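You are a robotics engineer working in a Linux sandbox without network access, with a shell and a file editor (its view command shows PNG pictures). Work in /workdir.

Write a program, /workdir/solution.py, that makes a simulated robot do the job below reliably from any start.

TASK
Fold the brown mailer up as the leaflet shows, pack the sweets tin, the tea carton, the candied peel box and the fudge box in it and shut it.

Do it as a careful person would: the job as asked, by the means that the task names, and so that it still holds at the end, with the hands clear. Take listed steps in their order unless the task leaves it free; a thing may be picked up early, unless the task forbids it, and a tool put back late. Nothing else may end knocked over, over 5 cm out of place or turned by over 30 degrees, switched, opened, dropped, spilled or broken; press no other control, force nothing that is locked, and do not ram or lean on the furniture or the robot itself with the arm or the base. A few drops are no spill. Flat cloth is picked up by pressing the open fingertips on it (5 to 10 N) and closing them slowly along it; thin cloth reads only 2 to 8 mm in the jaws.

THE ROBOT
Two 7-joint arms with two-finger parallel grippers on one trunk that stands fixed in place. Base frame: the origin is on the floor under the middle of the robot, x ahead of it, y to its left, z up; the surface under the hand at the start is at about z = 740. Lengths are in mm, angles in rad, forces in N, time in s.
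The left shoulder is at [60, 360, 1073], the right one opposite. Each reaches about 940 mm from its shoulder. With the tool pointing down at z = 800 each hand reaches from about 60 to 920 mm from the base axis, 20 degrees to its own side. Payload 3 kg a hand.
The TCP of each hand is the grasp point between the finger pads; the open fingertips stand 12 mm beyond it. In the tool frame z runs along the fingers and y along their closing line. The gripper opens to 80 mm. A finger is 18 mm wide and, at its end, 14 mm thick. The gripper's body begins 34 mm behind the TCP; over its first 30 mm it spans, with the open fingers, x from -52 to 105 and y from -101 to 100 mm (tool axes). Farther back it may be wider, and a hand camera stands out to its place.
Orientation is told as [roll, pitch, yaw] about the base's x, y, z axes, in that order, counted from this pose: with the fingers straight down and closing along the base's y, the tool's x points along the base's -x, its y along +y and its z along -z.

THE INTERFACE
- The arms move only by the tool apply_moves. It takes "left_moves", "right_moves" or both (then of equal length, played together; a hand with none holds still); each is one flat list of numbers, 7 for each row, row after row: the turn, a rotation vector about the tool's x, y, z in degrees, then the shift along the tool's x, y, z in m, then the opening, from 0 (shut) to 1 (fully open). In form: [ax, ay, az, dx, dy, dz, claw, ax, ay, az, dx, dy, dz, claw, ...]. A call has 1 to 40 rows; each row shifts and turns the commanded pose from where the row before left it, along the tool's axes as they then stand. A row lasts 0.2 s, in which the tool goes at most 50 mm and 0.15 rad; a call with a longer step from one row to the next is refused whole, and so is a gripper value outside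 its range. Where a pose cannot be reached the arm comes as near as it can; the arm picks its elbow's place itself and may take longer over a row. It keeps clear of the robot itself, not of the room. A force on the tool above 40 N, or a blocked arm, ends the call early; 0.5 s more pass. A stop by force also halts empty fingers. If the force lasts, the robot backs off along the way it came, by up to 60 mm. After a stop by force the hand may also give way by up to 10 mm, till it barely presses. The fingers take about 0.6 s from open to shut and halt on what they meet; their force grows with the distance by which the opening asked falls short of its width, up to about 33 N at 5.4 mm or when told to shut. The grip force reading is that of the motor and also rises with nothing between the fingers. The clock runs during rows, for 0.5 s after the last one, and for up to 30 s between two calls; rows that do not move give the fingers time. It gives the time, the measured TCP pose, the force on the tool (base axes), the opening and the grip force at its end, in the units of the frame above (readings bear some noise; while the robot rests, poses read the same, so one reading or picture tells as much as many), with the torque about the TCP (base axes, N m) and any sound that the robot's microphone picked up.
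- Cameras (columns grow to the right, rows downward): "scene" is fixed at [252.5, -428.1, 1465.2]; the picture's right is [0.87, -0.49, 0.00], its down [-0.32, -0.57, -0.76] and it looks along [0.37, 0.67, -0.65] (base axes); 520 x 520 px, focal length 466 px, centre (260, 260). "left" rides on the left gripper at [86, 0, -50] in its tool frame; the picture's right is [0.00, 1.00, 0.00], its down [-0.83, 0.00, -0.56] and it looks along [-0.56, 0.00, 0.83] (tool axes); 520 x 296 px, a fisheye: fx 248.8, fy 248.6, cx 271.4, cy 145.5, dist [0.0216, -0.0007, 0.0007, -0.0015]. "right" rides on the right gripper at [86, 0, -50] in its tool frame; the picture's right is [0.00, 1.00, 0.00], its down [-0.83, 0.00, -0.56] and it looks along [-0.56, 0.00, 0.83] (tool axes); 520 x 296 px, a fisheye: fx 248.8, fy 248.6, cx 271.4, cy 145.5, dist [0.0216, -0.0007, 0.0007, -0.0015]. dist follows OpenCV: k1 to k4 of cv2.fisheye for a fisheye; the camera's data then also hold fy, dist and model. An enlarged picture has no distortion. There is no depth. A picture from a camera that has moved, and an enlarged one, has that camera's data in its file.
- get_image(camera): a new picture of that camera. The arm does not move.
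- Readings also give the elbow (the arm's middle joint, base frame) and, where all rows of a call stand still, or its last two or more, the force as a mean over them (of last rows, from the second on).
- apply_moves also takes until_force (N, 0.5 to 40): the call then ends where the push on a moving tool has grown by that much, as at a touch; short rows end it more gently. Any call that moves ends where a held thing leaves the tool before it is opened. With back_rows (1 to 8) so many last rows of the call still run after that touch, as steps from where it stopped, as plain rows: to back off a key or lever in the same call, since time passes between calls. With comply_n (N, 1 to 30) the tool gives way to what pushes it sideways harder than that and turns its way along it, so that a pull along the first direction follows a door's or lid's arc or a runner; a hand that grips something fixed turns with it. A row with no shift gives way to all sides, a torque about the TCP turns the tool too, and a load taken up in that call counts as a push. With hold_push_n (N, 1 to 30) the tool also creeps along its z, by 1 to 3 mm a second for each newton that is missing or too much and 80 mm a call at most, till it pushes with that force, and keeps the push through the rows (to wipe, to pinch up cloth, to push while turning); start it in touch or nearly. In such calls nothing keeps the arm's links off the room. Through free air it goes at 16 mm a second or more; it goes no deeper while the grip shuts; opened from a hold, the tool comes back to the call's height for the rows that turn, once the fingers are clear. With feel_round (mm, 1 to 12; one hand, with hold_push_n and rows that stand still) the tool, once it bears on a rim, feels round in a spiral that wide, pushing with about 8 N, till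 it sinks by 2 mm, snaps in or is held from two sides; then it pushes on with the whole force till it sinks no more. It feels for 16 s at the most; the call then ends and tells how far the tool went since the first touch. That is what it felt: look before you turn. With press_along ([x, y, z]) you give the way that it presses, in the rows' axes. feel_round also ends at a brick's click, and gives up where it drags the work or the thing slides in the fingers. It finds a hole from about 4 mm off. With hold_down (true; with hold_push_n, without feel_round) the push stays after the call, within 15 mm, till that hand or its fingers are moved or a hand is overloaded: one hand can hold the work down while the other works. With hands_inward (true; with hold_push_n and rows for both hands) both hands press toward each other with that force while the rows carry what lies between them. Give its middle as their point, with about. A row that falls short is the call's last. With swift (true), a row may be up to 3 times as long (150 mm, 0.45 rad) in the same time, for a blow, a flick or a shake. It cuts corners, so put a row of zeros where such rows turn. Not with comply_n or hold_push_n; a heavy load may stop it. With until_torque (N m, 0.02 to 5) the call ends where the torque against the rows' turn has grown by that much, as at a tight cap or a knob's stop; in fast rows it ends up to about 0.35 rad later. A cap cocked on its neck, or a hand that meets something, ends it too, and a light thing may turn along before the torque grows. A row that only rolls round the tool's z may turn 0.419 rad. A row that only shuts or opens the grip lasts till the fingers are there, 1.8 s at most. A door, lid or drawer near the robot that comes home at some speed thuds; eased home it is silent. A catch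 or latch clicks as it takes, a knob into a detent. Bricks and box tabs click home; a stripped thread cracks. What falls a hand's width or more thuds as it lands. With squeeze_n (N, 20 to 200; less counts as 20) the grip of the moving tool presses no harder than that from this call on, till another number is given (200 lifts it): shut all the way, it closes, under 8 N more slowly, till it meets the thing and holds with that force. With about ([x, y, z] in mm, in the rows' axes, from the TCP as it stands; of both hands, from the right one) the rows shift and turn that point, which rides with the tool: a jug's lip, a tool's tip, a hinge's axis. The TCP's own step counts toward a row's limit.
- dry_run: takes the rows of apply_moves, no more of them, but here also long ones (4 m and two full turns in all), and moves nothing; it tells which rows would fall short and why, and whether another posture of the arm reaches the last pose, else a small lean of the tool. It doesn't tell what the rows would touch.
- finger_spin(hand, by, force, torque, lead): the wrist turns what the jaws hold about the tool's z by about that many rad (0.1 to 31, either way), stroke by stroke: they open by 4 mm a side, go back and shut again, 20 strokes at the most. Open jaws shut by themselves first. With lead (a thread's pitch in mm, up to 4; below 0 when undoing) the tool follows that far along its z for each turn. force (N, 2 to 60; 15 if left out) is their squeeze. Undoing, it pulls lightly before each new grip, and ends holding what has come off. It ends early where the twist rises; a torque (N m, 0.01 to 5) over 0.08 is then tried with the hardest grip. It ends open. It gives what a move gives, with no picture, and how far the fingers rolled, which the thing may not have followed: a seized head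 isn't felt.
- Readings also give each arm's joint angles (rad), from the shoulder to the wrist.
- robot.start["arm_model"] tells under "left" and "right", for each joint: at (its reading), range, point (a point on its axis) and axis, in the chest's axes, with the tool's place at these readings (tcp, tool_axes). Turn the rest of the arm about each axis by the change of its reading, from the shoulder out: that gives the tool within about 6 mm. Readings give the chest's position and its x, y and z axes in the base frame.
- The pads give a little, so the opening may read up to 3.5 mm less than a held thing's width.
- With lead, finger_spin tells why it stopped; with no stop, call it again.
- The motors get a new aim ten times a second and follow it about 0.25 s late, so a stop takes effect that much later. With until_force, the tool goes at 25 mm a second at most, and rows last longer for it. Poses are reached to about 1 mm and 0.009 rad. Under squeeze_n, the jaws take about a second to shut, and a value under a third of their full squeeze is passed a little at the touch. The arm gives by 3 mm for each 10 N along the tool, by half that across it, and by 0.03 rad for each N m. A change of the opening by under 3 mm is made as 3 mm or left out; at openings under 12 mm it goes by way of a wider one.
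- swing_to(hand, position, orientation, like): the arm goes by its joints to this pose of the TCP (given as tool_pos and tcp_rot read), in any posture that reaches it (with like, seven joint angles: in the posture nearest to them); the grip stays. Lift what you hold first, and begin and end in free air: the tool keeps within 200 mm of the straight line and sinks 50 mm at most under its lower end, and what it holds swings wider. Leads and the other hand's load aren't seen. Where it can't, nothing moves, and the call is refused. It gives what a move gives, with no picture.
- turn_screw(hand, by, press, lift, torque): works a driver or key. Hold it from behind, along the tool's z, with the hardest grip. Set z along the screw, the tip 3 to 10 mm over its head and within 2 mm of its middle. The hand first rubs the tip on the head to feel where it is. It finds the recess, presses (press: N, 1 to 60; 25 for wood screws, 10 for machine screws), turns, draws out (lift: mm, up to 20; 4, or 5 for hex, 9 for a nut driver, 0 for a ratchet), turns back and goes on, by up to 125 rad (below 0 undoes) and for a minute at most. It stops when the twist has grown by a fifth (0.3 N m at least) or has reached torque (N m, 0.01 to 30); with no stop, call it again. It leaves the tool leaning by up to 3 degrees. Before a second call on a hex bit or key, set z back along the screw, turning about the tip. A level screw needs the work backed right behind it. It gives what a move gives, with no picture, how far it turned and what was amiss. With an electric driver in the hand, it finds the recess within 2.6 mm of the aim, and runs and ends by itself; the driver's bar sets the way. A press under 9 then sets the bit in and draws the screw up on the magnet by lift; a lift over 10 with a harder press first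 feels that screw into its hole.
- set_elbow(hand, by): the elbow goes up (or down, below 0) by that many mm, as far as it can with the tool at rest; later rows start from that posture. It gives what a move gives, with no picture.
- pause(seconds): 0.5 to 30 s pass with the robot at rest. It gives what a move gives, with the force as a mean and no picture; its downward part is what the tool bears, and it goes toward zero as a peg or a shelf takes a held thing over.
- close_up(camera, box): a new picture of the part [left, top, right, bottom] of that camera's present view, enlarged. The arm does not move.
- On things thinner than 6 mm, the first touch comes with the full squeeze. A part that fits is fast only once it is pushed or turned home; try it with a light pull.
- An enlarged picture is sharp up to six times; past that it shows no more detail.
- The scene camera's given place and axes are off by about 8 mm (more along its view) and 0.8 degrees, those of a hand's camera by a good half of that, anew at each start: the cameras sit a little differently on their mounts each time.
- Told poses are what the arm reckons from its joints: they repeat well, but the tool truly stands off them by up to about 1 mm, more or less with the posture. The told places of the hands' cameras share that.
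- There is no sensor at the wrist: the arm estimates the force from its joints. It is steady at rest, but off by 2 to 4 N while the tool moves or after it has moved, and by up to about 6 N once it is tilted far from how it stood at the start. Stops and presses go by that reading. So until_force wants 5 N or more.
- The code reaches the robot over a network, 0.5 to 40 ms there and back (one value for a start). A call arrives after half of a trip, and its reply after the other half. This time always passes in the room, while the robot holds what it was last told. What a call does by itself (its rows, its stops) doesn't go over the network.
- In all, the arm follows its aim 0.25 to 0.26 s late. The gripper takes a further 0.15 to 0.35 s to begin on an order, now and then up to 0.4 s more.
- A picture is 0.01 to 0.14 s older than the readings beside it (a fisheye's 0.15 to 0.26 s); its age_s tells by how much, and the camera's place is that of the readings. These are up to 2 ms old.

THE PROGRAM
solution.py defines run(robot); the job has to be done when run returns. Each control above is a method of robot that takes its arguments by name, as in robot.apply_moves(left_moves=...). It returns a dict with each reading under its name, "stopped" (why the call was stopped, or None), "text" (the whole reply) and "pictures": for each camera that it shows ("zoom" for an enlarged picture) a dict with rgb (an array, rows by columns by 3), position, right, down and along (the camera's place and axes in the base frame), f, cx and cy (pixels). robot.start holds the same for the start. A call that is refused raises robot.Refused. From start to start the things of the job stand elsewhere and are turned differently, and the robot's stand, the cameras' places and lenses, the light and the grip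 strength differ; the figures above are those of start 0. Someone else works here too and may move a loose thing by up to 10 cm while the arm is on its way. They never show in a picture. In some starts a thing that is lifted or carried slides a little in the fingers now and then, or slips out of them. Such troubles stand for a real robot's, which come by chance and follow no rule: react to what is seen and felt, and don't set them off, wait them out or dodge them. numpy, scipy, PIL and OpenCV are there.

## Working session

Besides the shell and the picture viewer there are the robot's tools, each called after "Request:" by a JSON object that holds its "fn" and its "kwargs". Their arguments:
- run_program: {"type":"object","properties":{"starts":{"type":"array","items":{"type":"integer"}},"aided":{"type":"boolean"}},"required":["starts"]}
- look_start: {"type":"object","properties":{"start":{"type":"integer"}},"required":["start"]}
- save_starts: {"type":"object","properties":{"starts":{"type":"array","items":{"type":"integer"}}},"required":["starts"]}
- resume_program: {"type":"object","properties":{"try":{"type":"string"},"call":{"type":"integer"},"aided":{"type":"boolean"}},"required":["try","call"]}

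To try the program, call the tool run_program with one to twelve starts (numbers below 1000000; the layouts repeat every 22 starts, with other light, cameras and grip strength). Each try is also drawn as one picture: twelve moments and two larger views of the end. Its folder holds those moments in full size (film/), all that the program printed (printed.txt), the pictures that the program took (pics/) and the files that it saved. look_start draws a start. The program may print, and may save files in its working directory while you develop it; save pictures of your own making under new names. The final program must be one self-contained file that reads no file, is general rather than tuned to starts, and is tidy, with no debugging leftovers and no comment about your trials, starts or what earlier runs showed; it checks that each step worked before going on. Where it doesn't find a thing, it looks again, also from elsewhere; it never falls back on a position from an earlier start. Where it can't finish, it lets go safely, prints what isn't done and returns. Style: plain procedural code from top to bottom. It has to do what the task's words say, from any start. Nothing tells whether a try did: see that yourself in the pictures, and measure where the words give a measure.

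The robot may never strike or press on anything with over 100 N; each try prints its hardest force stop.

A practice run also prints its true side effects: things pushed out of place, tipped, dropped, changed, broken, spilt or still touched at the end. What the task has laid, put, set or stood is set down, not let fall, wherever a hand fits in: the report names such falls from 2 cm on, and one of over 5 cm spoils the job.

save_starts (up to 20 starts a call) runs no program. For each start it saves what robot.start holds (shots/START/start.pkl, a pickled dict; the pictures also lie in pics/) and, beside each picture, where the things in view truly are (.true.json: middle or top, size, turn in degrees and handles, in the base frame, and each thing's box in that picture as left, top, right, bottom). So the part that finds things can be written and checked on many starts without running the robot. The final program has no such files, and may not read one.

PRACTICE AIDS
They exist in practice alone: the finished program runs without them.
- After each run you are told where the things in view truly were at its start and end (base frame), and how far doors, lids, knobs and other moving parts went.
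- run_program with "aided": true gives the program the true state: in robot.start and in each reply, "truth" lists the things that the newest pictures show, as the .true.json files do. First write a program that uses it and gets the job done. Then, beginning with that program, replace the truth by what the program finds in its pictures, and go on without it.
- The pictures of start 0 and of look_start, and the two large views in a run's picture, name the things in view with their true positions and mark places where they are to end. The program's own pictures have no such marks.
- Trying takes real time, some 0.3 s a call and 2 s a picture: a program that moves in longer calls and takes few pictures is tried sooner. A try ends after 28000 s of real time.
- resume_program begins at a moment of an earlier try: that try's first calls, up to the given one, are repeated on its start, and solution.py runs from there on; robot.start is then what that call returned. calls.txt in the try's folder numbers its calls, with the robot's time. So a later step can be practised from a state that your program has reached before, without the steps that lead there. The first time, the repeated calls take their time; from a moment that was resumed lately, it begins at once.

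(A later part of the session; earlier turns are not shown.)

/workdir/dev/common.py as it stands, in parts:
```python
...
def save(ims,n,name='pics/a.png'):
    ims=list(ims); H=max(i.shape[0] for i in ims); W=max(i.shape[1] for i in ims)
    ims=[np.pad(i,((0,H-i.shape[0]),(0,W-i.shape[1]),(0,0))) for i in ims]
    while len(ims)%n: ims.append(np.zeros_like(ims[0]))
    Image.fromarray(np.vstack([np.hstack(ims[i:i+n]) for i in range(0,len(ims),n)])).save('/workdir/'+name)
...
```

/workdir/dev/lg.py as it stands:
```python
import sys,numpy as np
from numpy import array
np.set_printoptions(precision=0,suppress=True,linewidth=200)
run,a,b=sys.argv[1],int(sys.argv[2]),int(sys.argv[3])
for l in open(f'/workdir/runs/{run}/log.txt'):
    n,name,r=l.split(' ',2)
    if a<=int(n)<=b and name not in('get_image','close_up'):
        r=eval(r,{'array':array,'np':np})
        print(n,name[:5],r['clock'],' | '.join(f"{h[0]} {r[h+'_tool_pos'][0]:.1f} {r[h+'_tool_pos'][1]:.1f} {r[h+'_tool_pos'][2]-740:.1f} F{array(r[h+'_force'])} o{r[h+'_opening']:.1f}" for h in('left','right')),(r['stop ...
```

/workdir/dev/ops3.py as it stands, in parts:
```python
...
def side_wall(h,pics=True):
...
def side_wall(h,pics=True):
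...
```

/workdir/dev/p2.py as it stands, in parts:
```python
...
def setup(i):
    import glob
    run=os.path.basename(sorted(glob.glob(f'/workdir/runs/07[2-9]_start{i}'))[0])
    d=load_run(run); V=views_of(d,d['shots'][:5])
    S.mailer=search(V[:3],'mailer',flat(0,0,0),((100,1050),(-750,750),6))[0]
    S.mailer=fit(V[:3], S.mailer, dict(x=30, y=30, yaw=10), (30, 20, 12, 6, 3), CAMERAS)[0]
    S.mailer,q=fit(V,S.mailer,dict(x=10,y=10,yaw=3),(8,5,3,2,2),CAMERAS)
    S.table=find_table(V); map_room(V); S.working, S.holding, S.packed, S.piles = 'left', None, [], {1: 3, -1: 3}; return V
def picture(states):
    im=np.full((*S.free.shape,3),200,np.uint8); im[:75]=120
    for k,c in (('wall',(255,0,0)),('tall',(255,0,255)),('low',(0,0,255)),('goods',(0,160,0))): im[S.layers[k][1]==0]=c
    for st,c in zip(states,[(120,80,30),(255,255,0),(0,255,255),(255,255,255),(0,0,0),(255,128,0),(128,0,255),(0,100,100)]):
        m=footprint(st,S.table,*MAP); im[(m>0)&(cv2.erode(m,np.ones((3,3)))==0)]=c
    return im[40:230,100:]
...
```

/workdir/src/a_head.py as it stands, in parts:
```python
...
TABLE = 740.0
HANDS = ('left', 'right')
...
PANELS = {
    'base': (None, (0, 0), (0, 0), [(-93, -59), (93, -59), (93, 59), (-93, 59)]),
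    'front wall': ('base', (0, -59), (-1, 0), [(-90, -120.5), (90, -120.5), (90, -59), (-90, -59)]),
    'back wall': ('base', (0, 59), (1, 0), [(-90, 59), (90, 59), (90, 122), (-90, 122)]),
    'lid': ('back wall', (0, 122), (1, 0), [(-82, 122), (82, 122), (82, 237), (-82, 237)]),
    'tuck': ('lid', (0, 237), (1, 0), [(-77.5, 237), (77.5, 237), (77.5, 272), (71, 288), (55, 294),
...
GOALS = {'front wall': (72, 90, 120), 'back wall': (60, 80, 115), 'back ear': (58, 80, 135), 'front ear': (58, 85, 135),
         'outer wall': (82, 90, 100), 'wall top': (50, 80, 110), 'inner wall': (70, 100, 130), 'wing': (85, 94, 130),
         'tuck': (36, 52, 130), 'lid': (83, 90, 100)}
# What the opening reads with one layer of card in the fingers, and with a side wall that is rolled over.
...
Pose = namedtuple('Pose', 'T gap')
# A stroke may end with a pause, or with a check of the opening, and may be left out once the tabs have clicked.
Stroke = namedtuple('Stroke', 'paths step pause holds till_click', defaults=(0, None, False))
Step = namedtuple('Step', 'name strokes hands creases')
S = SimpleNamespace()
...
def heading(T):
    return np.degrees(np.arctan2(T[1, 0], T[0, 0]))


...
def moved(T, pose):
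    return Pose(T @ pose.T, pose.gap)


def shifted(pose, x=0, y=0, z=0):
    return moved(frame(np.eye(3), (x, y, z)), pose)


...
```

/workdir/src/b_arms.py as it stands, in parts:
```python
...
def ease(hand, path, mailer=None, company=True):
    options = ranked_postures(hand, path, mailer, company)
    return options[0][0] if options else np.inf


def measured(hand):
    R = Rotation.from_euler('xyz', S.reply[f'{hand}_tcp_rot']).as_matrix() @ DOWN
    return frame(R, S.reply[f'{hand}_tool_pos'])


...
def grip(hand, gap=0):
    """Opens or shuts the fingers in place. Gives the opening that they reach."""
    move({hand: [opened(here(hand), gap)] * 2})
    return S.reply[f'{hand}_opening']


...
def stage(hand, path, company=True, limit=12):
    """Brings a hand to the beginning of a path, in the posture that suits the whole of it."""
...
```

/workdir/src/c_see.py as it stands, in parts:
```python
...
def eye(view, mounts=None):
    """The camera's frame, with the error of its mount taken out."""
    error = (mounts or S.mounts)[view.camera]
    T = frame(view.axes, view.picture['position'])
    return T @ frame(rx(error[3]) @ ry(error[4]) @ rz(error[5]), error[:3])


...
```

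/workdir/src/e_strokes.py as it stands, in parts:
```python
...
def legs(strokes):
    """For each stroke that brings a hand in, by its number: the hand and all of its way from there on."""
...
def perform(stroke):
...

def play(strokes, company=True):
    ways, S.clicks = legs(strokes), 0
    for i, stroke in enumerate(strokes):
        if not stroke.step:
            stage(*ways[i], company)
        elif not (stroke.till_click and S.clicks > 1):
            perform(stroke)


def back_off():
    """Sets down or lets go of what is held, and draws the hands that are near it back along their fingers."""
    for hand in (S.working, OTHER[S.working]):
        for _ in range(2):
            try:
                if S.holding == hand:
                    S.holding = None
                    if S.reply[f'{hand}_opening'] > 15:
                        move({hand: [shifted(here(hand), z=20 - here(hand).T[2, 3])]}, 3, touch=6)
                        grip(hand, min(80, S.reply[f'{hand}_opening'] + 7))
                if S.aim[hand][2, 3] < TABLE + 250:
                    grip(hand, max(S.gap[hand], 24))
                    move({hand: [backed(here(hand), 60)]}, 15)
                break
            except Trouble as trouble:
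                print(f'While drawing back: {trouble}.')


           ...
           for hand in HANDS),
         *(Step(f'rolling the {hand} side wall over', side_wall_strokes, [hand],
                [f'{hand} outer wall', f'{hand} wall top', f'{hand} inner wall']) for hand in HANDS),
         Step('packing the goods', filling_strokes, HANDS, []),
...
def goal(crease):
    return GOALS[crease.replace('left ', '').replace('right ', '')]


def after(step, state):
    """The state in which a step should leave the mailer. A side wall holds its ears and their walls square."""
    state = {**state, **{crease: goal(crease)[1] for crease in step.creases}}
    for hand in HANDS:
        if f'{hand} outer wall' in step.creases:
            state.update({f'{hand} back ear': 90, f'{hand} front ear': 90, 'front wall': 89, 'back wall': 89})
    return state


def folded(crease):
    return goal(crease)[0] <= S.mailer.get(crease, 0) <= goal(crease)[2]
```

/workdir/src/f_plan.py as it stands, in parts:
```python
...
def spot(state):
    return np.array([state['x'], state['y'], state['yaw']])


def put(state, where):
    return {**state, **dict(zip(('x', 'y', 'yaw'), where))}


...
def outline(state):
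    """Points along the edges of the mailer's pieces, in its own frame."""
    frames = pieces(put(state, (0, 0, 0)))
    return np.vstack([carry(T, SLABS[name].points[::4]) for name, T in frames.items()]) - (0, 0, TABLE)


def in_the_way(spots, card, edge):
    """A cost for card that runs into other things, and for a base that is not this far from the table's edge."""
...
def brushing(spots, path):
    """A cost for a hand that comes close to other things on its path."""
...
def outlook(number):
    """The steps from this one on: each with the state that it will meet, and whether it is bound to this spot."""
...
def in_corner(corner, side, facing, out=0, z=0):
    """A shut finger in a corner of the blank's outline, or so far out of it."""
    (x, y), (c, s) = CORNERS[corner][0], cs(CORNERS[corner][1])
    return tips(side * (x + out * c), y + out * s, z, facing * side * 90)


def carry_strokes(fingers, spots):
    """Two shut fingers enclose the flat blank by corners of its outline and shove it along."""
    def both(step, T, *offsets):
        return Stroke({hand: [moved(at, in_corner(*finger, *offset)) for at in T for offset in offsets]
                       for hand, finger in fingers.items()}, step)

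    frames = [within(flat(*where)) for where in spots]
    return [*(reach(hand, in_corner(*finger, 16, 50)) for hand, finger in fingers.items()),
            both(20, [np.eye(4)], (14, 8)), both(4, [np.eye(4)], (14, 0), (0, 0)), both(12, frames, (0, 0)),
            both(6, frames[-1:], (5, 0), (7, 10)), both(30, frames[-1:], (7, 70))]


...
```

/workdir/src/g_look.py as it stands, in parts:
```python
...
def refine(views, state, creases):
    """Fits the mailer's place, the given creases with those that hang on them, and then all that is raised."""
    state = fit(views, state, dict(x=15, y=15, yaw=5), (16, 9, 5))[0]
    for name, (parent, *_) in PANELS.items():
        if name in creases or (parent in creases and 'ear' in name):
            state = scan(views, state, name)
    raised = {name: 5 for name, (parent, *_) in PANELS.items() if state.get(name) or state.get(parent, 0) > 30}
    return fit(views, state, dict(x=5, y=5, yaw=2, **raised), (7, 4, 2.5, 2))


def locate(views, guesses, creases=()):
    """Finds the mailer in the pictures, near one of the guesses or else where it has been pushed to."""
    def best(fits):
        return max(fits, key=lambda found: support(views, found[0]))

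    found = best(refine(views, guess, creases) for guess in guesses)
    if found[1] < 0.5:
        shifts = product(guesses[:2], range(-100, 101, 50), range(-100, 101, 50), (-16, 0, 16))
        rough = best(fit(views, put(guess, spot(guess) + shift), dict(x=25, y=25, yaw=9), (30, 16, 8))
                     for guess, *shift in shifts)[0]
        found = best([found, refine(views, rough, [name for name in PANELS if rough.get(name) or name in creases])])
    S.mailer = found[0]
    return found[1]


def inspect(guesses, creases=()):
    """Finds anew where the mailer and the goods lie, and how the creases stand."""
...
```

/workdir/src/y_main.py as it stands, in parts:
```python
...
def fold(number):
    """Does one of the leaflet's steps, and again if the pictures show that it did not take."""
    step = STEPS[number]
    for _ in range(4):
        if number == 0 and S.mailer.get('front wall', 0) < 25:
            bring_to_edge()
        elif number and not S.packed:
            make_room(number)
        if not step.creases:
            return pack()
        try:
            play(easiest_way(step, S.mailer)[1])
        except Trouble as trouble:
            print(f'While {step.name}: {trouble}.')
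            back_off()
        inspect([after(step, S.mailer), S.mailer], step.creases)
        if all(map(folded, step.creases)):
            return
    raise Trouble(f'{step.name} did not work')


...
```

Request:
{"fn": "resume_program", "kwargs": {"try": "075_start3", "call": 162, "aided": true}}

```text
start 3: the program ran to its end; ended at 353 s after 60 calls; force stops 0; side effects: none; picture: runs/084_start3/film.png
truly, at the start (base frame, mm): brown mailer middle [483.0, 257.0, 741.0], turned -78.0 degrees; sweets tin middle [398.0, 614.0, 750.0], turned 36.0 degrees; brown mailer inside top [487.0, 257.0, 743.0], turned -78.0 degrees; tea carton middle [526.0, 605.0, 750.0], turned -81.0 degrees; candied peel box middle [636.0, 611.0, 749.0], turned 126.0 degrees; fudge box middle [610.0, 477.0, 750.0], turned 104.0 degrees; brown mailer right wall top middle [517.0, 100.0, 741.0], turned to 0.0 degrees (shut 90.0, open 0.0); brown mailer right inner wall middle [524.0, 67.0, 741.0], turned to 0.0 degrees (shut 90.0, open 0.0); brown mailer right outer wall middle [509.0, 135.0, 741.0], turned to -0.0 degrees (shut 90.0, open 0.0); brown mailer right front ear middle [420.0, 124.0, 741.0], turned to -0.0 degrees (shut 90.0, open 0.0); holder side middle [467.0, -85.0, 766.0], turned -90.0 degrees; holder side middle [421.0, -85.0, 766.0], turned -90.0 degrees; brown mailer right back ear middle [595.0, 162.0, 741.0], turned to 0.0 degrees (shut 90.0, open 0.0); brown mailer left inner wall middle [441.0, 446.0, 741.0], turned to 0.0 degrees (shut 90.0, open 0.0); holder side middle [375.0, -85.0, 766.0], turned -90.0 degrees; brown mailer left wall top middle [448.0, 413.0, 741.0], turned to 0.0 degrees (shut 90.0, open 0.0)
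truly, at the end (base frame, mm): brown mailer middle [488.0, 222.0, 741.0], turned -110.0 degrees; sweets tin middle [398.0, 614.0, 750.0], turned 36.0 degrees; brown mailer inside top [492.0, 221.0, 743.0], turned -110.0 degrees; tea carton middle [526.0, 605.0, 750.0], turned -81.0 degrees; candied peel box middle [636.0, 611.0, 749.0], turned 126.0 degrees; fudge box middle [610.0, 477.0, 750.0], turned 104.0 degrees; brown mailer left wall top middle [518.0, 307.0, 805.0], turned to 79.1 degrees (shut 90.0, open 0.0); brown mailer left lid wing middle [580.0, 301.0, 863.0], turned to 0.4 degrees (shut 90.0, open 0.0); brown mailer left inner wall middle [517.0, 304.0, 775.0], turned to 100.1 degrees (shut 90.0, open 0.0); brown mailer left outer wall middle [519.0, 310.0, 773.0], turned to 89.6 degrees (shut 90.0, open 0.0); brown mailer left front ear middle [486.0, 319.0, 773.0], turned to 89.5 degrees (shut 90.0, open 0.0); brown mailer left back ear middle [550.0, 296.0, 772.0], turned to 89.5 degrees (shut 90.0, open 0.0); brown mailer tuck flap middle [545.0, 202.0, 947.0], turned to -0.0 degrees (shut 90.0, open 0.0); brown mailer lid middle [545.0, 202.0, 862.0], turned to 1.2 degrees (shut 90.0, open 0.0); brown mailer front wall middle [431.0, 243.0, 773.0], turned to 87.7 degrees (shut 90.0, open 0.0); brown mailer back wall middle [544.0, 202.0, 773.0], turned to 88.8 degrees (shut 90.0, open 0.0)
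truly, parts that move: brown mailer right wall top turns from 90 (shut) to 0 (open) degrees: 0 at the start, -0.1 to 0 on the way, -0.1 at the end; brown mailer right inner wall turns from 90 (shut) to 0 (open) degrees: 0 at the start, 0 to 0.1 on the way, 0.1 at the end; brown mailer right outer wall turns from 90 (shut) to 0 (open) degrees: -0 at the start, -0 to 0.2 on the way, 0.2 at the end; brown mailer right front ear turns from 90 (shut) to 0 (open) degrees: -0 at the start, -0 to 81.9 on the way, 81.9 at the end; brown mailer right back ear turns from 90 (shut) to 0 (open) degrees: 0 at the start, 0 to 75.1 on the way, 75.1 at the end; brown mailer left inner wall turns from 90 (shut) to 0 (open) degrees: 0 at the start, 0 to 111.5 on the way, 100.1 at the end; brown mailer left wall top turns from 90 (shut) to 0 (open) degrees: 0 at the start, -0.1 to 92.6 on the way, 79.1 at the end; brown mailer right lid wing turns from 90 (shut) to 0 (open) degrees: 0 at the start, 0 to 0 on the way, 0 at the end
[2 170] r[ 42 88 211] F[ 0 -2 3] o2.7 | bw=82 rbe=75 rfe=82 lbe=75 fw=78 M(1.1,-0.1,-0.4) 
[3 174] r[ 42 56 213] F[1 0 6] o2.7 | bw=90 rbe=75 rfe=82 fw=78 lbe=75 M(1.1,-0.1,0.6) 
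[6 182] l[-70 -69 52] F[-1 0 -1] o0.0 | r[ 41 56 213] F[-1 -2 5] o2.7 | lfe=86 fw=91 lbe=74 bw=90 M(1.1,-0.1,-0.4) 
[7 186] l[ -70 -100 109] F[-1 0 -2] o0.0 | r[ 41 56 213] F[-1 -2 6] o2.7 | lfe=86 fw=84 lbe=74 bw=90 M(1.1,-0.1,0.6) 
[12 194] l[-195 -8 62] F[-4 2 2] o0.0 | r[ 44 57 216] F[ 8 -5 10] o2.9 | liw=14 lwt=14 low=26 l=6 lfe=86 lbe=76 bw=86 M(7.7,-0.9,-0.4) tilt 1 
[13 198] l[-131 -9 111] F[-2 1 0] o44.3 | r[ 43 56 213] F[ 2 -2 6] o2.9 | liw=7 lwt=9 low=83 lfe=88 lbe=89 l=4 fw=83 M(2.7,-1.7,-0.4) 
[14 202] l[-86 -8 74] F[1 1 2] o51.7 | r[ 43 56 213] F[ 3 -2 6] o2.9 | lwt=72 liw=12 low=88 lfe=89 lbe=89 l=4 fw=83 M(2.7,-1.7,-0.4) 
[15 206] l[-89 -8 27] F[2 1 2] o43.0 | r[ 43 56 213] F[ 1 -2 6] o2.7 | low=89 liw=64 lwt=93 lfe=90 lbe=89 fw=85 l=4 bw=88 M(1.7,-2.0,-0.4) 
[16 210] l[-90 -7 31] F[0 0 6] o11.3 | r[ 43 56 213] F[ 1 -2 7] o2.9 | liw=112 low=90 lwt=68 lfe=90 lbe=90 fw=84 l=4 bw=88 M(2.0,0.2,-0.4) 
[17 214] l[-91 -8 29] F[2 0 4] o11.3 | r[ 42 56 213] F[-2 -2 5] o2.7 | liw=101 low=90 lwt=80 lfe=90 lbe=90 fw=85 l=3 bw=88 M(0.5,-1.4,-0.4) click, click
[20 218] l[-90 -8 111] F[-1 1 1] o30.2 | r[ 42 56 213] F[-2 -2 5] o2.7 | lwt=79 liw=100 low=90 lfe=90 lbe=90 l=2 fw=88 M(0.8,-2.3,-0.4) 
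[21 222] l[-90 -8 111] F[-1 0 0] o30.2 | lwt=79 liw=100 low=90 lfe=90 lbe=90 fw=88 bw=89 M(1.7,-2.0,-0.4) 
real 184 cpu 2 clock 353.3
```

```bash
cd /workdir; for r in 075_start3 075_start1 075_start11 075_start2; do echo $r; python3 dev/lg.py $r 12 75 | awk '{ if (($7+0<15 && $7+0>5) ) print }' | cut -c1-150 | head -14; done
```

```text
075_start3
19 apply 28.5 l 530.2 435.4 12.8 F[ 2.  1. -0.] o4.7 | r 433.5 78.8 12.3 F[-0.  0.  1.] o0.0 stopped in row 4 (left hand):  
20 apply 29.9 l 530.4 435.3 12.7 F[ 2.  1. -0.] o0.0 | r 433.3 78.7 12.4 F[-2.  0.  1.] o23.9  
21 apply 31.2 l 530.3 435.3 12.8 F[2. 1. 0.] o0.0 | r 433.5 79.3 72.7 F[-3. -0.  2.] o23.9  
22 apply 32.5 l 530.3 435.3 12.9 F[ 2.  1. -0.] o23.9 | r 433.4 79.5 72.4 F[-3. -0.  2.] o23.9  
37 apply 58.2 l 521.2 422.8 12.4 F[4. 1. 2.] o0.0 | r 440.8 90.0 12.4 F[-3.  1.  2.] o0.0  
38 apply 60.5 l 438.7 429.5 12.7 F[2. 3. 1.] o0.0 | r 357.7 96.7 12.4 F[-4. -1.  0.] o0.0  
075_start1
17 apply 24.8 l 541.7 271.0 12.6 F[-1.  0.  0.] o0.0 | r 328.9 -11.4 13.3 F[-0. -1.  0.] o0.0 stopped in row 6 (right hand): 
18 apply 25.9 l 541.8 271.1 12.4 F[-1. -0.  1.] o0.0 | r 329.0 -11.4 13.3 F[ 0. -0.  1.] o24.0  
19 apply 27.3 l 541.8 271.1 12.5 F[-1. -0.  1.] o0.0 | r 328.8 -11.5 73.2 F[-1. -2. -1.] o24.0  
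20 apply 28.6 l 541.7 271.1 12.5 F[-1. -0.  1.] o24.0 | r 328.8 -11.3 73.1 F[-1. -2. -1.] o24.0  
35 apply 48.9 l 541.0 279.7 12.5 F[ 0. -1.  2.] o0.0 | r 329.2 -22.7 13.5 F[ 0. -2. -2.] o0.0 stopped in row 4 (right hand): 
36 apply 50.1 l 541.1 279.6 12.7 F[ 0. -1.  2.] o0.0 | r 329.2 -22.7 13.5 F[ 0. -2. -2.] o24.0  
37 apply 51.4 l 541.1 279.6 12.6 F[ 0. -1.  2.] o0.0 | r 328.8 -22.5 73.2 F[-1. -1. -2.] o24.0  
38 apply 52.7 l 541.1 279.6 12.7 F[ 0. -1.  2.] o24.0 | r 328.8 -22.3 72.9 F[-1. -1. -2.] o24.0  
53 apply 73.0 l 540.7 279.8 12.7 F[2. 1. 3.] o0.0 | r 330.5 -22.5 14.3 F[-1. -2.  0.] o1.6 stopped in row 4 (right hand): 
54 apply 74.4 l 541.1 279.9 12.5 F[ 2. -1.  2.] o0.0 | r 331.3 -23.0 13.3 F[-1. -2. -1.] o24.0  
55 apply 75.7 l 541.1 280.0 12.5 F[ 2. -1.  2.] o0.0 | r 330.7 -23.1 73.1 F[ 2. -0. -1.] o24.0  
56 apply 77.0 l 541.0 280.0 12.6 F[ 2. -1.  2.] o24.0 | r 330.8 -23.2 72.9 F[ 2. -1. -1.] o24.0  
71 apply 97.4 l 534.6 275.2 13.4 F[ 1. -1.  0.] o0.0 | r 338.8 -19.2 14.5 F[-0. -2. -1.] o9.9 stopped in row 6 (right hand): 
72 apply 98.8 l 534.9 275.1 12.2 F[ 1. -3. -0.] o0.0 | r 339.0 -19.9 13.4 F[-1. -2. -2.] o23.7  
075_start11
19 apply 28.5 l 487.6 295.8 12.5 F[ 3. -0.  1.] o9.9 | r 257.6 8.5 12.9 F[-1. -0. -0.] o0.0 stopped in row 4 (left hand):  
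20 apply 29.2 l 487.5 295.9 12.4 F[ 3. -0.  1.] o2.0 | r 257.7 8.3 12.7 F[ 1. -1. -0.] o24.1 stopped in row 1 (left hand):  
21 apply 30.1 l 487.5 296.1 12.4 F[ 3. -1.  1.] o2.0 | r 257.5 8.3 12.8 F[ 1. -1. -1.] o24.1  
22 apply 31.4 l 487.5 296.1 12.5 F[ 3. -0.  1.] o2.0 | r 256.6 8.4 72.8 F[ 0. -0. -1.] o24.1  
23 apply 32.8 l 487.5 296.0 12.4 F[ 1. -0. -0.] o24.1 | r 257.3 8.2 72.8 F[ 1.  1. -1.] o24.1  
39 apply 55.3 l 472.8 289.7 12.5 F[5. 0. 1.] o0.0 | r 260.7 8.7 11.8 F[-20. -17.   9.] o0.0  
40 apply 56.6 l 456.7 288.6 13.1 F[ 2.  3. -2.] o0.0 | r 261.3 3.4 11.8 F[-2. -1. -2.] o0.0 stopped in row 4 (right hand): 
41 apply 58.8 l 458.4 290.9 13.0 F[ 4.  6. -0.] o0.0 | r 259.2 1.4 12.8 F[-8. -5.  1.] o22.4  
42 apply 60.1 l 456.9 289.1 12.5 F[1. 1. 0.] o0.0 | r 262.2 3.2 70.9 F[-0. -1. -1.] o24.1  
43 apply 61.5 l 456.9 289.1 12.5 F[1. 0. 1.] o24.1 | r 262.3 3.5 71.4 F[-1. -0. -1.] o24.1  
075_start2
17 apply 23.4 l 654.5 300.3 12.6 F[1. 4. 3.] o0.0 | r 474.8 7.7 12.4 F[1. 0. 0.] o0.0  
18 apply 25.1 l 585.3 293.7 12.3 F[1. 1. 3.] o0.0 | r 434.5 -14.0 12.3 F[-0.  1.  1.] o0.0  
```

```bash
cd /workdir; python3 - <<'EOF'
p='src/e_strokes.py'; s=open(p).read()
a=s.index('def play(strokes'); b=s.index('def back_off')
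s=s[:a]+'''def play(strokes, company=True):
    ways, rise, S.clicks = legs(strokes), dict.fromkeys(HANDS, 0), 0
    for i, stroke in enumerate(strokes):
        if not stroke.step:
            stage(*ways[i], company)
        elif not (stroke.till_click and S.clicks > 1):
            perform(stroke._replace(paths={hand: [shifted(pose, z=rise[hand]) for pose in path]
                                           for hand, path in stroke.paths.items()}))
        if stroke.feels:
            rise = {hand: np.clip(measured(hand)[2, 3] - TABLE - 12, 0, 1.5) + 1.1 for hand in HANDS}


'''+s[b:]
s=s.replace('''                if S.aim[hand][2, 3] < TABLE + 250:
                    grip(hand, max(S.gap[hand], 24))
''','''                if S.aim[hand][2, 3] < TABLE + 250:
                    if S.reply[f'{hand}_opening'] > S.gap[hand] + 1:
                        grip(hand, min(80, S.reply[f'{hand}_opening'] + 16))
''')
s=s.replace('''         *(Step(f'rolling the {hand} side wall over', side_wall_strokes, [hand],
                [f'{hand} outer wall', f'{hand} wall top', f'{hand} inner wall']) for hand in HANDS),''','''         *(Step(f'rolling the {hand} side wall over', side_wall_strokes, [hand], [f'{hand} outer wall']) for hand in HANDS),''')
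a=s.index('def after(step'); b=s.index('def folded')
s=s[:a]+'''def side_wall(hand, *angles):
    return dict(zip((f'{hand} outer wall', f'{hand} wall top', f'{hand} inner wall'), angles))


def after(step, state):
    """The state in which a step should leave the mailer. A side wall holds its ears and their walls square."""
    state = {**state, **{crease: goal(crease)[1] for crease in step.creases}}
    if step.strokes is side_wall_strokes:
        hand = step.hands[0]
        state.update({**side_wall(hand, 90, 80, 100), f'{hand} back ear': 90, f'{hand} front ear': 90,
                      'front wall': 88, 'back wall': 89})
    return state


def outcomes(step):
    """The states in which a step may have left the mailer. A side wall that is not latched springs half open."""
    states = [after(step, S.mailer), S.mailer]
    if step.strokes is side_wall_strokes:
        states += [{**S.mailer, **side_wall(step.hands[0], 50, 37, inner)} for inner in (9, 38, 67)]
    return states


'''+s[b:]
open(p,'w').write(s)
p='src/a_head.py'; s=open(p).read()
s=s.replace("""# A stroke may end with a pause, or with a check of the opening, and may be left out once the tabs have clicked.
Stroke = namedtuple('Stroke', 'paths step pause holds till_click', defaults=(0, None, False))""","""# A stroke may end with a pause or with a check of the opening. It may be left out once the tabs have clicked, and it
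# may feel for the table, so that the later ones pass just over it.
Stroke = namedtuple('Stroke', 'paths step pause holds till_click feels', defaults=(0, None, False, False))""")
s=s.replace("""         'outer wall': (82, 90, 100), 'wall top': (50, 80, 110), 'inner wall': (70, 100, 130), 'wing': (85, 94, 130),
         'tuck': (36, 52, 130), 'lid': (83, 90, 100)}""","""         'outer wall': (80, 90, 105), 'wing': (85, 94, 130), 'tuck': (36, 52, 130), 'lid': (83, 90, 100)}""")
open(p,'w').write(s)
p='src/f_plan.py'; s=open(p).read()
s=s.replace('''    def both(step, T, *offsets):
        return Stroke({hand: [moved(at, in_corner(*finger, *offset)) for at in T for offset in offsets]
                       for hand, finger in fingers.items()}, step)
''','''    def both(step, T, *offsets, feels=False):
        return Stroke({hand: [moved(at, in_corner(*finger, *offset)) for at in T for offset in offsets]
                       for hand, finger in fingers.items()}, step, feels=feels)
''')
s=s.replace('''both(20, [np.eye(4)], (14, 8)), both(4, [np.eye(4)], (14, 0), (0, 0)), both(12, frames, (0, 0)),
            both(6''','''both(20, [np.eye(4)], (14, 6)), both(2, [np.eye(4)], (14, -1.5), feels=True),
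            both(4, [np.eye(4)], (14, 0), (14, 0), (14, 0), (0, 0)), both(12, frames, (0, 0)),
            both(6''')
open(p,'w').write(s)
p='src/g_look.py'; s=open(p).read()
s=s.replace('''    raised = {name: 5 for name, (parent, *_) in PANELS.items() if state.get(name) or state.get(parent, 0) > 30}
''','''    raised = {name: 5 for name, (parent, *_) in PANELS.items()
              if (state.get(name) or state.get(parent, 0) > 30) and not name.endswith(('wall top', 'inner wall'))}
''')
s=s.replace("[name for name in PANELS if rough.get(name) or name in creases])])","[*creases, 'front wall', 'back wall'])])")
open(p,'w').write(s)
p='src/y_main.py'; s=open(p).read()
s=s.replace("    for _ in range(4):\n        if number == 0","    for attempt in range(4):\n        if number == 0")
s=s.replace('''        inspect([after(step, S.mailer), S.mailer], step.creases)
        if all(map(folded, step.creases)):
''','''        latched = step.strokes is not side_wall_strokes or S.clicks > 1 or attempt > 1
        inspect(outcomes(step), step.creases)
        if latched and all(map(folded, step.creases)):
''')
open(p,'w').write(s)
EOF
cat dev/p2.py; (time python3 dev/p2.py 12 16) 2>&1 | tail -40
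```

```text
exec(open('/workdir/dev/common.py').read())
def setup(i):
    import glob
    run=os.path.basename(sorted(glob.glob(f'/workdir/runs/07[2-9]_start{i}'))[0])
    d=load_run(run); V=views_of(d,d['shots'][:5])
    S.mailer=search(V[:3],'mailer',flat(0,0,0),((100,1050),(-750,750),6))[0]
    S.mailer=fit(V[:3], S.mailer, dict(x=30, y=30, yaw=10), (30, 20, 12, 6, 3), CAMERAS)[0]
    S.mailer,q=fit(V,S.mailer,dict(x=10,y=10,yaw=3),(8,5,3,2,2),CAMERAS)
    S.table=find_table(V); map_room(V); S.working, S.holding, S.packed, S.piles = 'left', None, [], {1: 3, -1: 3}; return V
def picture(states):
    im=np.full((*S.free.shape,3),200,np.uint8); im[:75]=120
    for k,c in (('wall',(255,0,0)),('tall',(255,0,255)),('low',(0,0,255)),('goods',(0,160,0))): im[S.layers[k][1]==0]=c
    for st,c in zip(states,[(120,80,30),(255,255,0),(0,255,255),(255,255,255),(0,0,0),(255,128,0),(128,0,255),(0,100,100)]):
        m=footprint(st,S.table,*MAP); im[(m>0)&(cv2.erode(m,np.ones((3,3)))==0)]=c
    return im[40:230,100:]
if __name__=='__main__':
  ims=[]
  for i in map(int,sys.argv[1:]):
    setup(i); sts=[S.mailer]; t0=time.time()
    p,c=spot_at_edge(); print(i,spot(S.mailer),'edge',p,round(c,1),round(time.time()-t0)); S.mailer=put(S.mailer,p); sts.append(S.mailer)
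    for k,step in enumerate(STEPS):
        ah=outlook(k); cost=sum(easiest_way(s,st)[0]+(in_the_way(spot(st),outline(st),8) if k else 0) for s,st,b in ah if b)
        if 0<k<=6 and cost>2.5:
            t0=time.time(); p,c=spot_for(k); S.mailer=put(S.mailer,p); sts.append(S.mailer)
            print(f'   {step.name}: {cost:.1f} -> slide',p,f'{c:.1f} ({time.time()-t0:.0f}s)',f'{easiest_way(step,S.mailer)[0]:.1f}')
        elif cost>1: print(f'   {step.name}: {cost:.1f}')
        if k==6:
            t0=time.time()
            for n in GOODS:
                c=without(n,carrying); print('     ',n,spot(S.goods[n]),round(c[0],1),c[1:3],end=' ')
                if c[0]>4: f=without(n,fetching); print('fetch',round(f[0],1),f[1:4],f[4:] and spot(f[4]),end=' ')
                print(round(time.time()-t0))
        S.mailer=after(step,S.mailer)
    ims.append(cv2.resize(picture(sts),None,fx=1.5,fy=1.5,interpolation=cv2.INTER_NEAREST))
  save(ims,3)
12 [ 553.  -343.6 -137.1] edge [ 485.6 -297.7 -134.5] 0.7 0
   raising the back wall: 221.8 -> slide [ 505.6 -317.7  -86.5] 9.2 (3s) 3.9
Traceback (most recent call last):
  File "/workdir/dev/p2.py", line 24, in <module>
    t0=time.time(); p,c=spot_for(k); S.mailer=put(S.mailer,p); sts.append(S.mailer)
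                        ~~~~~~~~^^^
  File "/workdir/src/f_plan.py", line 138, in spot_for
    return best_spot(spots, 0.5 * awkward(spots) + way + grip_ease, outlook(number), 12)
  File "/workdir/src/f_plan.py", line 111, in best_spot
    raise Trouble('there is no place on the table where the arms can do it')
Trouble: there is no place on the table where the arms can do it

real	0m12.766s
user	0m12.411s
sys	0m0.450s
```

```bash
cd /workdir; cat > dev/p4.py <<'EOF'
import sys; args=sys.argv[1:]; sys.argv=sys.argv[:1]; __name__='x'
exec(open('/workdir/dev/p2.py').read())
i=int(args[0]); V=setup(i); s0=dict(S.mailer)
print(spot(S.mailer),'table',S.table[:2,3],heading(S.table),{k:spot(v) for k,v in S.goods.items()})
ah=outlook(0)
def costs(k,w):
    step,st,_=ah[k]; st=put(st,w); out=[]
    for h in step.hands:
        out.append([(hand[0],round(float(brushing(spot(st),p)),1),round(float(ease(hand,p,st,False)),1)) for hand,p in legs(step.strokes(h)).values()])
    return round(float(in_the_way(spot(st),outline(st),12)),1),out
for w in eval(args[1]):
    print(w)
    for k in eval(args[2]): print('  ',k,costs(k,np.array(w,float)))
save([cv2.resize(picture([s0]+[put(ah[2][1],w) for w in eval(args[1])]),None,fx=2.5,fy=2.5,interpolation=cv2.INTER_NEAREST),V[[v.camera for v in V].index('scene')].picture['rgb']],2)
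EOF
python3 dev/p4.py 12 "[(505,-317,-86),(575,-235,-95),(560,-200,-100),(600,-150,-100)]" "[1,2,3,4,5]"
```

```text
[ 553.  -343.6 -137.1] table [ 334.9 -329.1] -44.5 {'sweets tin': array([700.5, -63.7, -21.6]), 'tea carton': array([766.5,   6.3, -49.6]), 'candied peel box': array([ 862.1, -290.1,   97.6]), 'fudge box': array([ 846.8, -111.4,   31.9])}
(505, -317, -86)
   1 (1.0, [[('l', 0.0, 2.1), ('r', 0.0, 0.0), ('r', 0.0, 0.0), ('l', 0.0, inf)], [('r', 0.0, 0.0), ('l', 0.0, 2.4), ('l', 0.0, 0.0), ('r', 0.0, 0.0)]])
   2 (1.0, [[('r', 0.0, 0.0), ('l', 0.0, 0.0), ('l', 0.0, 0.0)]])
   3 (1.0, [[('l', 0.0, 0.0), ('r', 0.0, 0.0), ('r', 0.0, 0.3)]])
   4 (1.0, [[('r', 0.0, 0.0), ('l', 0.0, 0.0), ('l', 0.0, 0.0)]])
   5 (1.0, [[('l', 0.0, inf), ('r', 0.0, 0.3), ('r', 0.0, 0.0)]])
(575, -235, -95)
   1 (4.2, [[('l', 0.3, inf), ('r', 0.0, 0.0), ('r', 0.0, 0.0), ('l', 0.2, inf)], [('r', 0.0, 0.0), ('l', 0.0, 129.0), ('l', 0.0, 0.0), ('r', 4.0, inf)]])
   2 (2.0, [[('r', 0.0, 0.0), ('l', 0.0, 0.0), ('l', 0.0, 0.0)]])
   3 (2.0, [[('l', 0.0, 0.0), ('r', 0.0, 0.0), ('r', 0.0, 0.2)]])
   4 (2.0, [[('r', 0.0, 0.0), ('l', 0.0, 0.0), ('l', 0.0, 0.0)]])
   5 (2.0, [[('l', 0.0, inf), ('r', 0.0, 0.0), ('r', 0.0, 0.0)]])
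(560, -200, -100)
   1 (31.8, [[('l', 0.3, inf), ('r', 0.0, 0.0), ('r', 0.0, 0.0), ('l', 0.1, inf)], [('r', 0.0, 0.0), ('l', 0.0, 33.8), ('l', 0.0, 0.0), ('r', 4.0, 4.0)]])
   2 (29.2, [[('r', 0.0, 0.0), ('l', 0.0, 0.0), ('l', 0.0, 0.0)]])
   3 (29.2, [[('l', 0.0, 0.0), ('r', 0.0, 0.0), ('r', 0.0, 0.5)]])
   4 (29.2, [[('r', 0.0, 0.0), ('l', 0.0, 0.0), ('l', 0.0, 0.0)]])
   5 (29.2, [[('l', 0.0, inf), ('r', 0.0, 0.0), ('r', 0.0, 0.0)]])
(600, -150, -100)
   1 (52.4, [[('l', 0.3, inf), ('r', 0.0, 0.0), ('r', 0.0, 0.0), ('l', 13.1, inf)], [('r', 0.0, 0.0), ('l', 0.6, 37.7), ('l', 0.0, 0.0), ('r', 0.0, inf)]])
   2 (43.2, [[('r', 0.0, 0.0), ('l', 13.1, 0.0), ('l', 0.0, 0.0)]])
   3 (42.3, [[('l', 0.0, 0.0), ('r', 0.0, 0.1), ('r', 0.0, 0.1)]])
   4 (42.3, [[('r', 0.0, 0.0), ('l', 0.0, 0.0), ('l', 21.4, 0.0)]])
   5 (43.0, [[('l', 33.1, inf), ('r', 0.0, 0.0), ('r', 0.0, 0.0)]])
```

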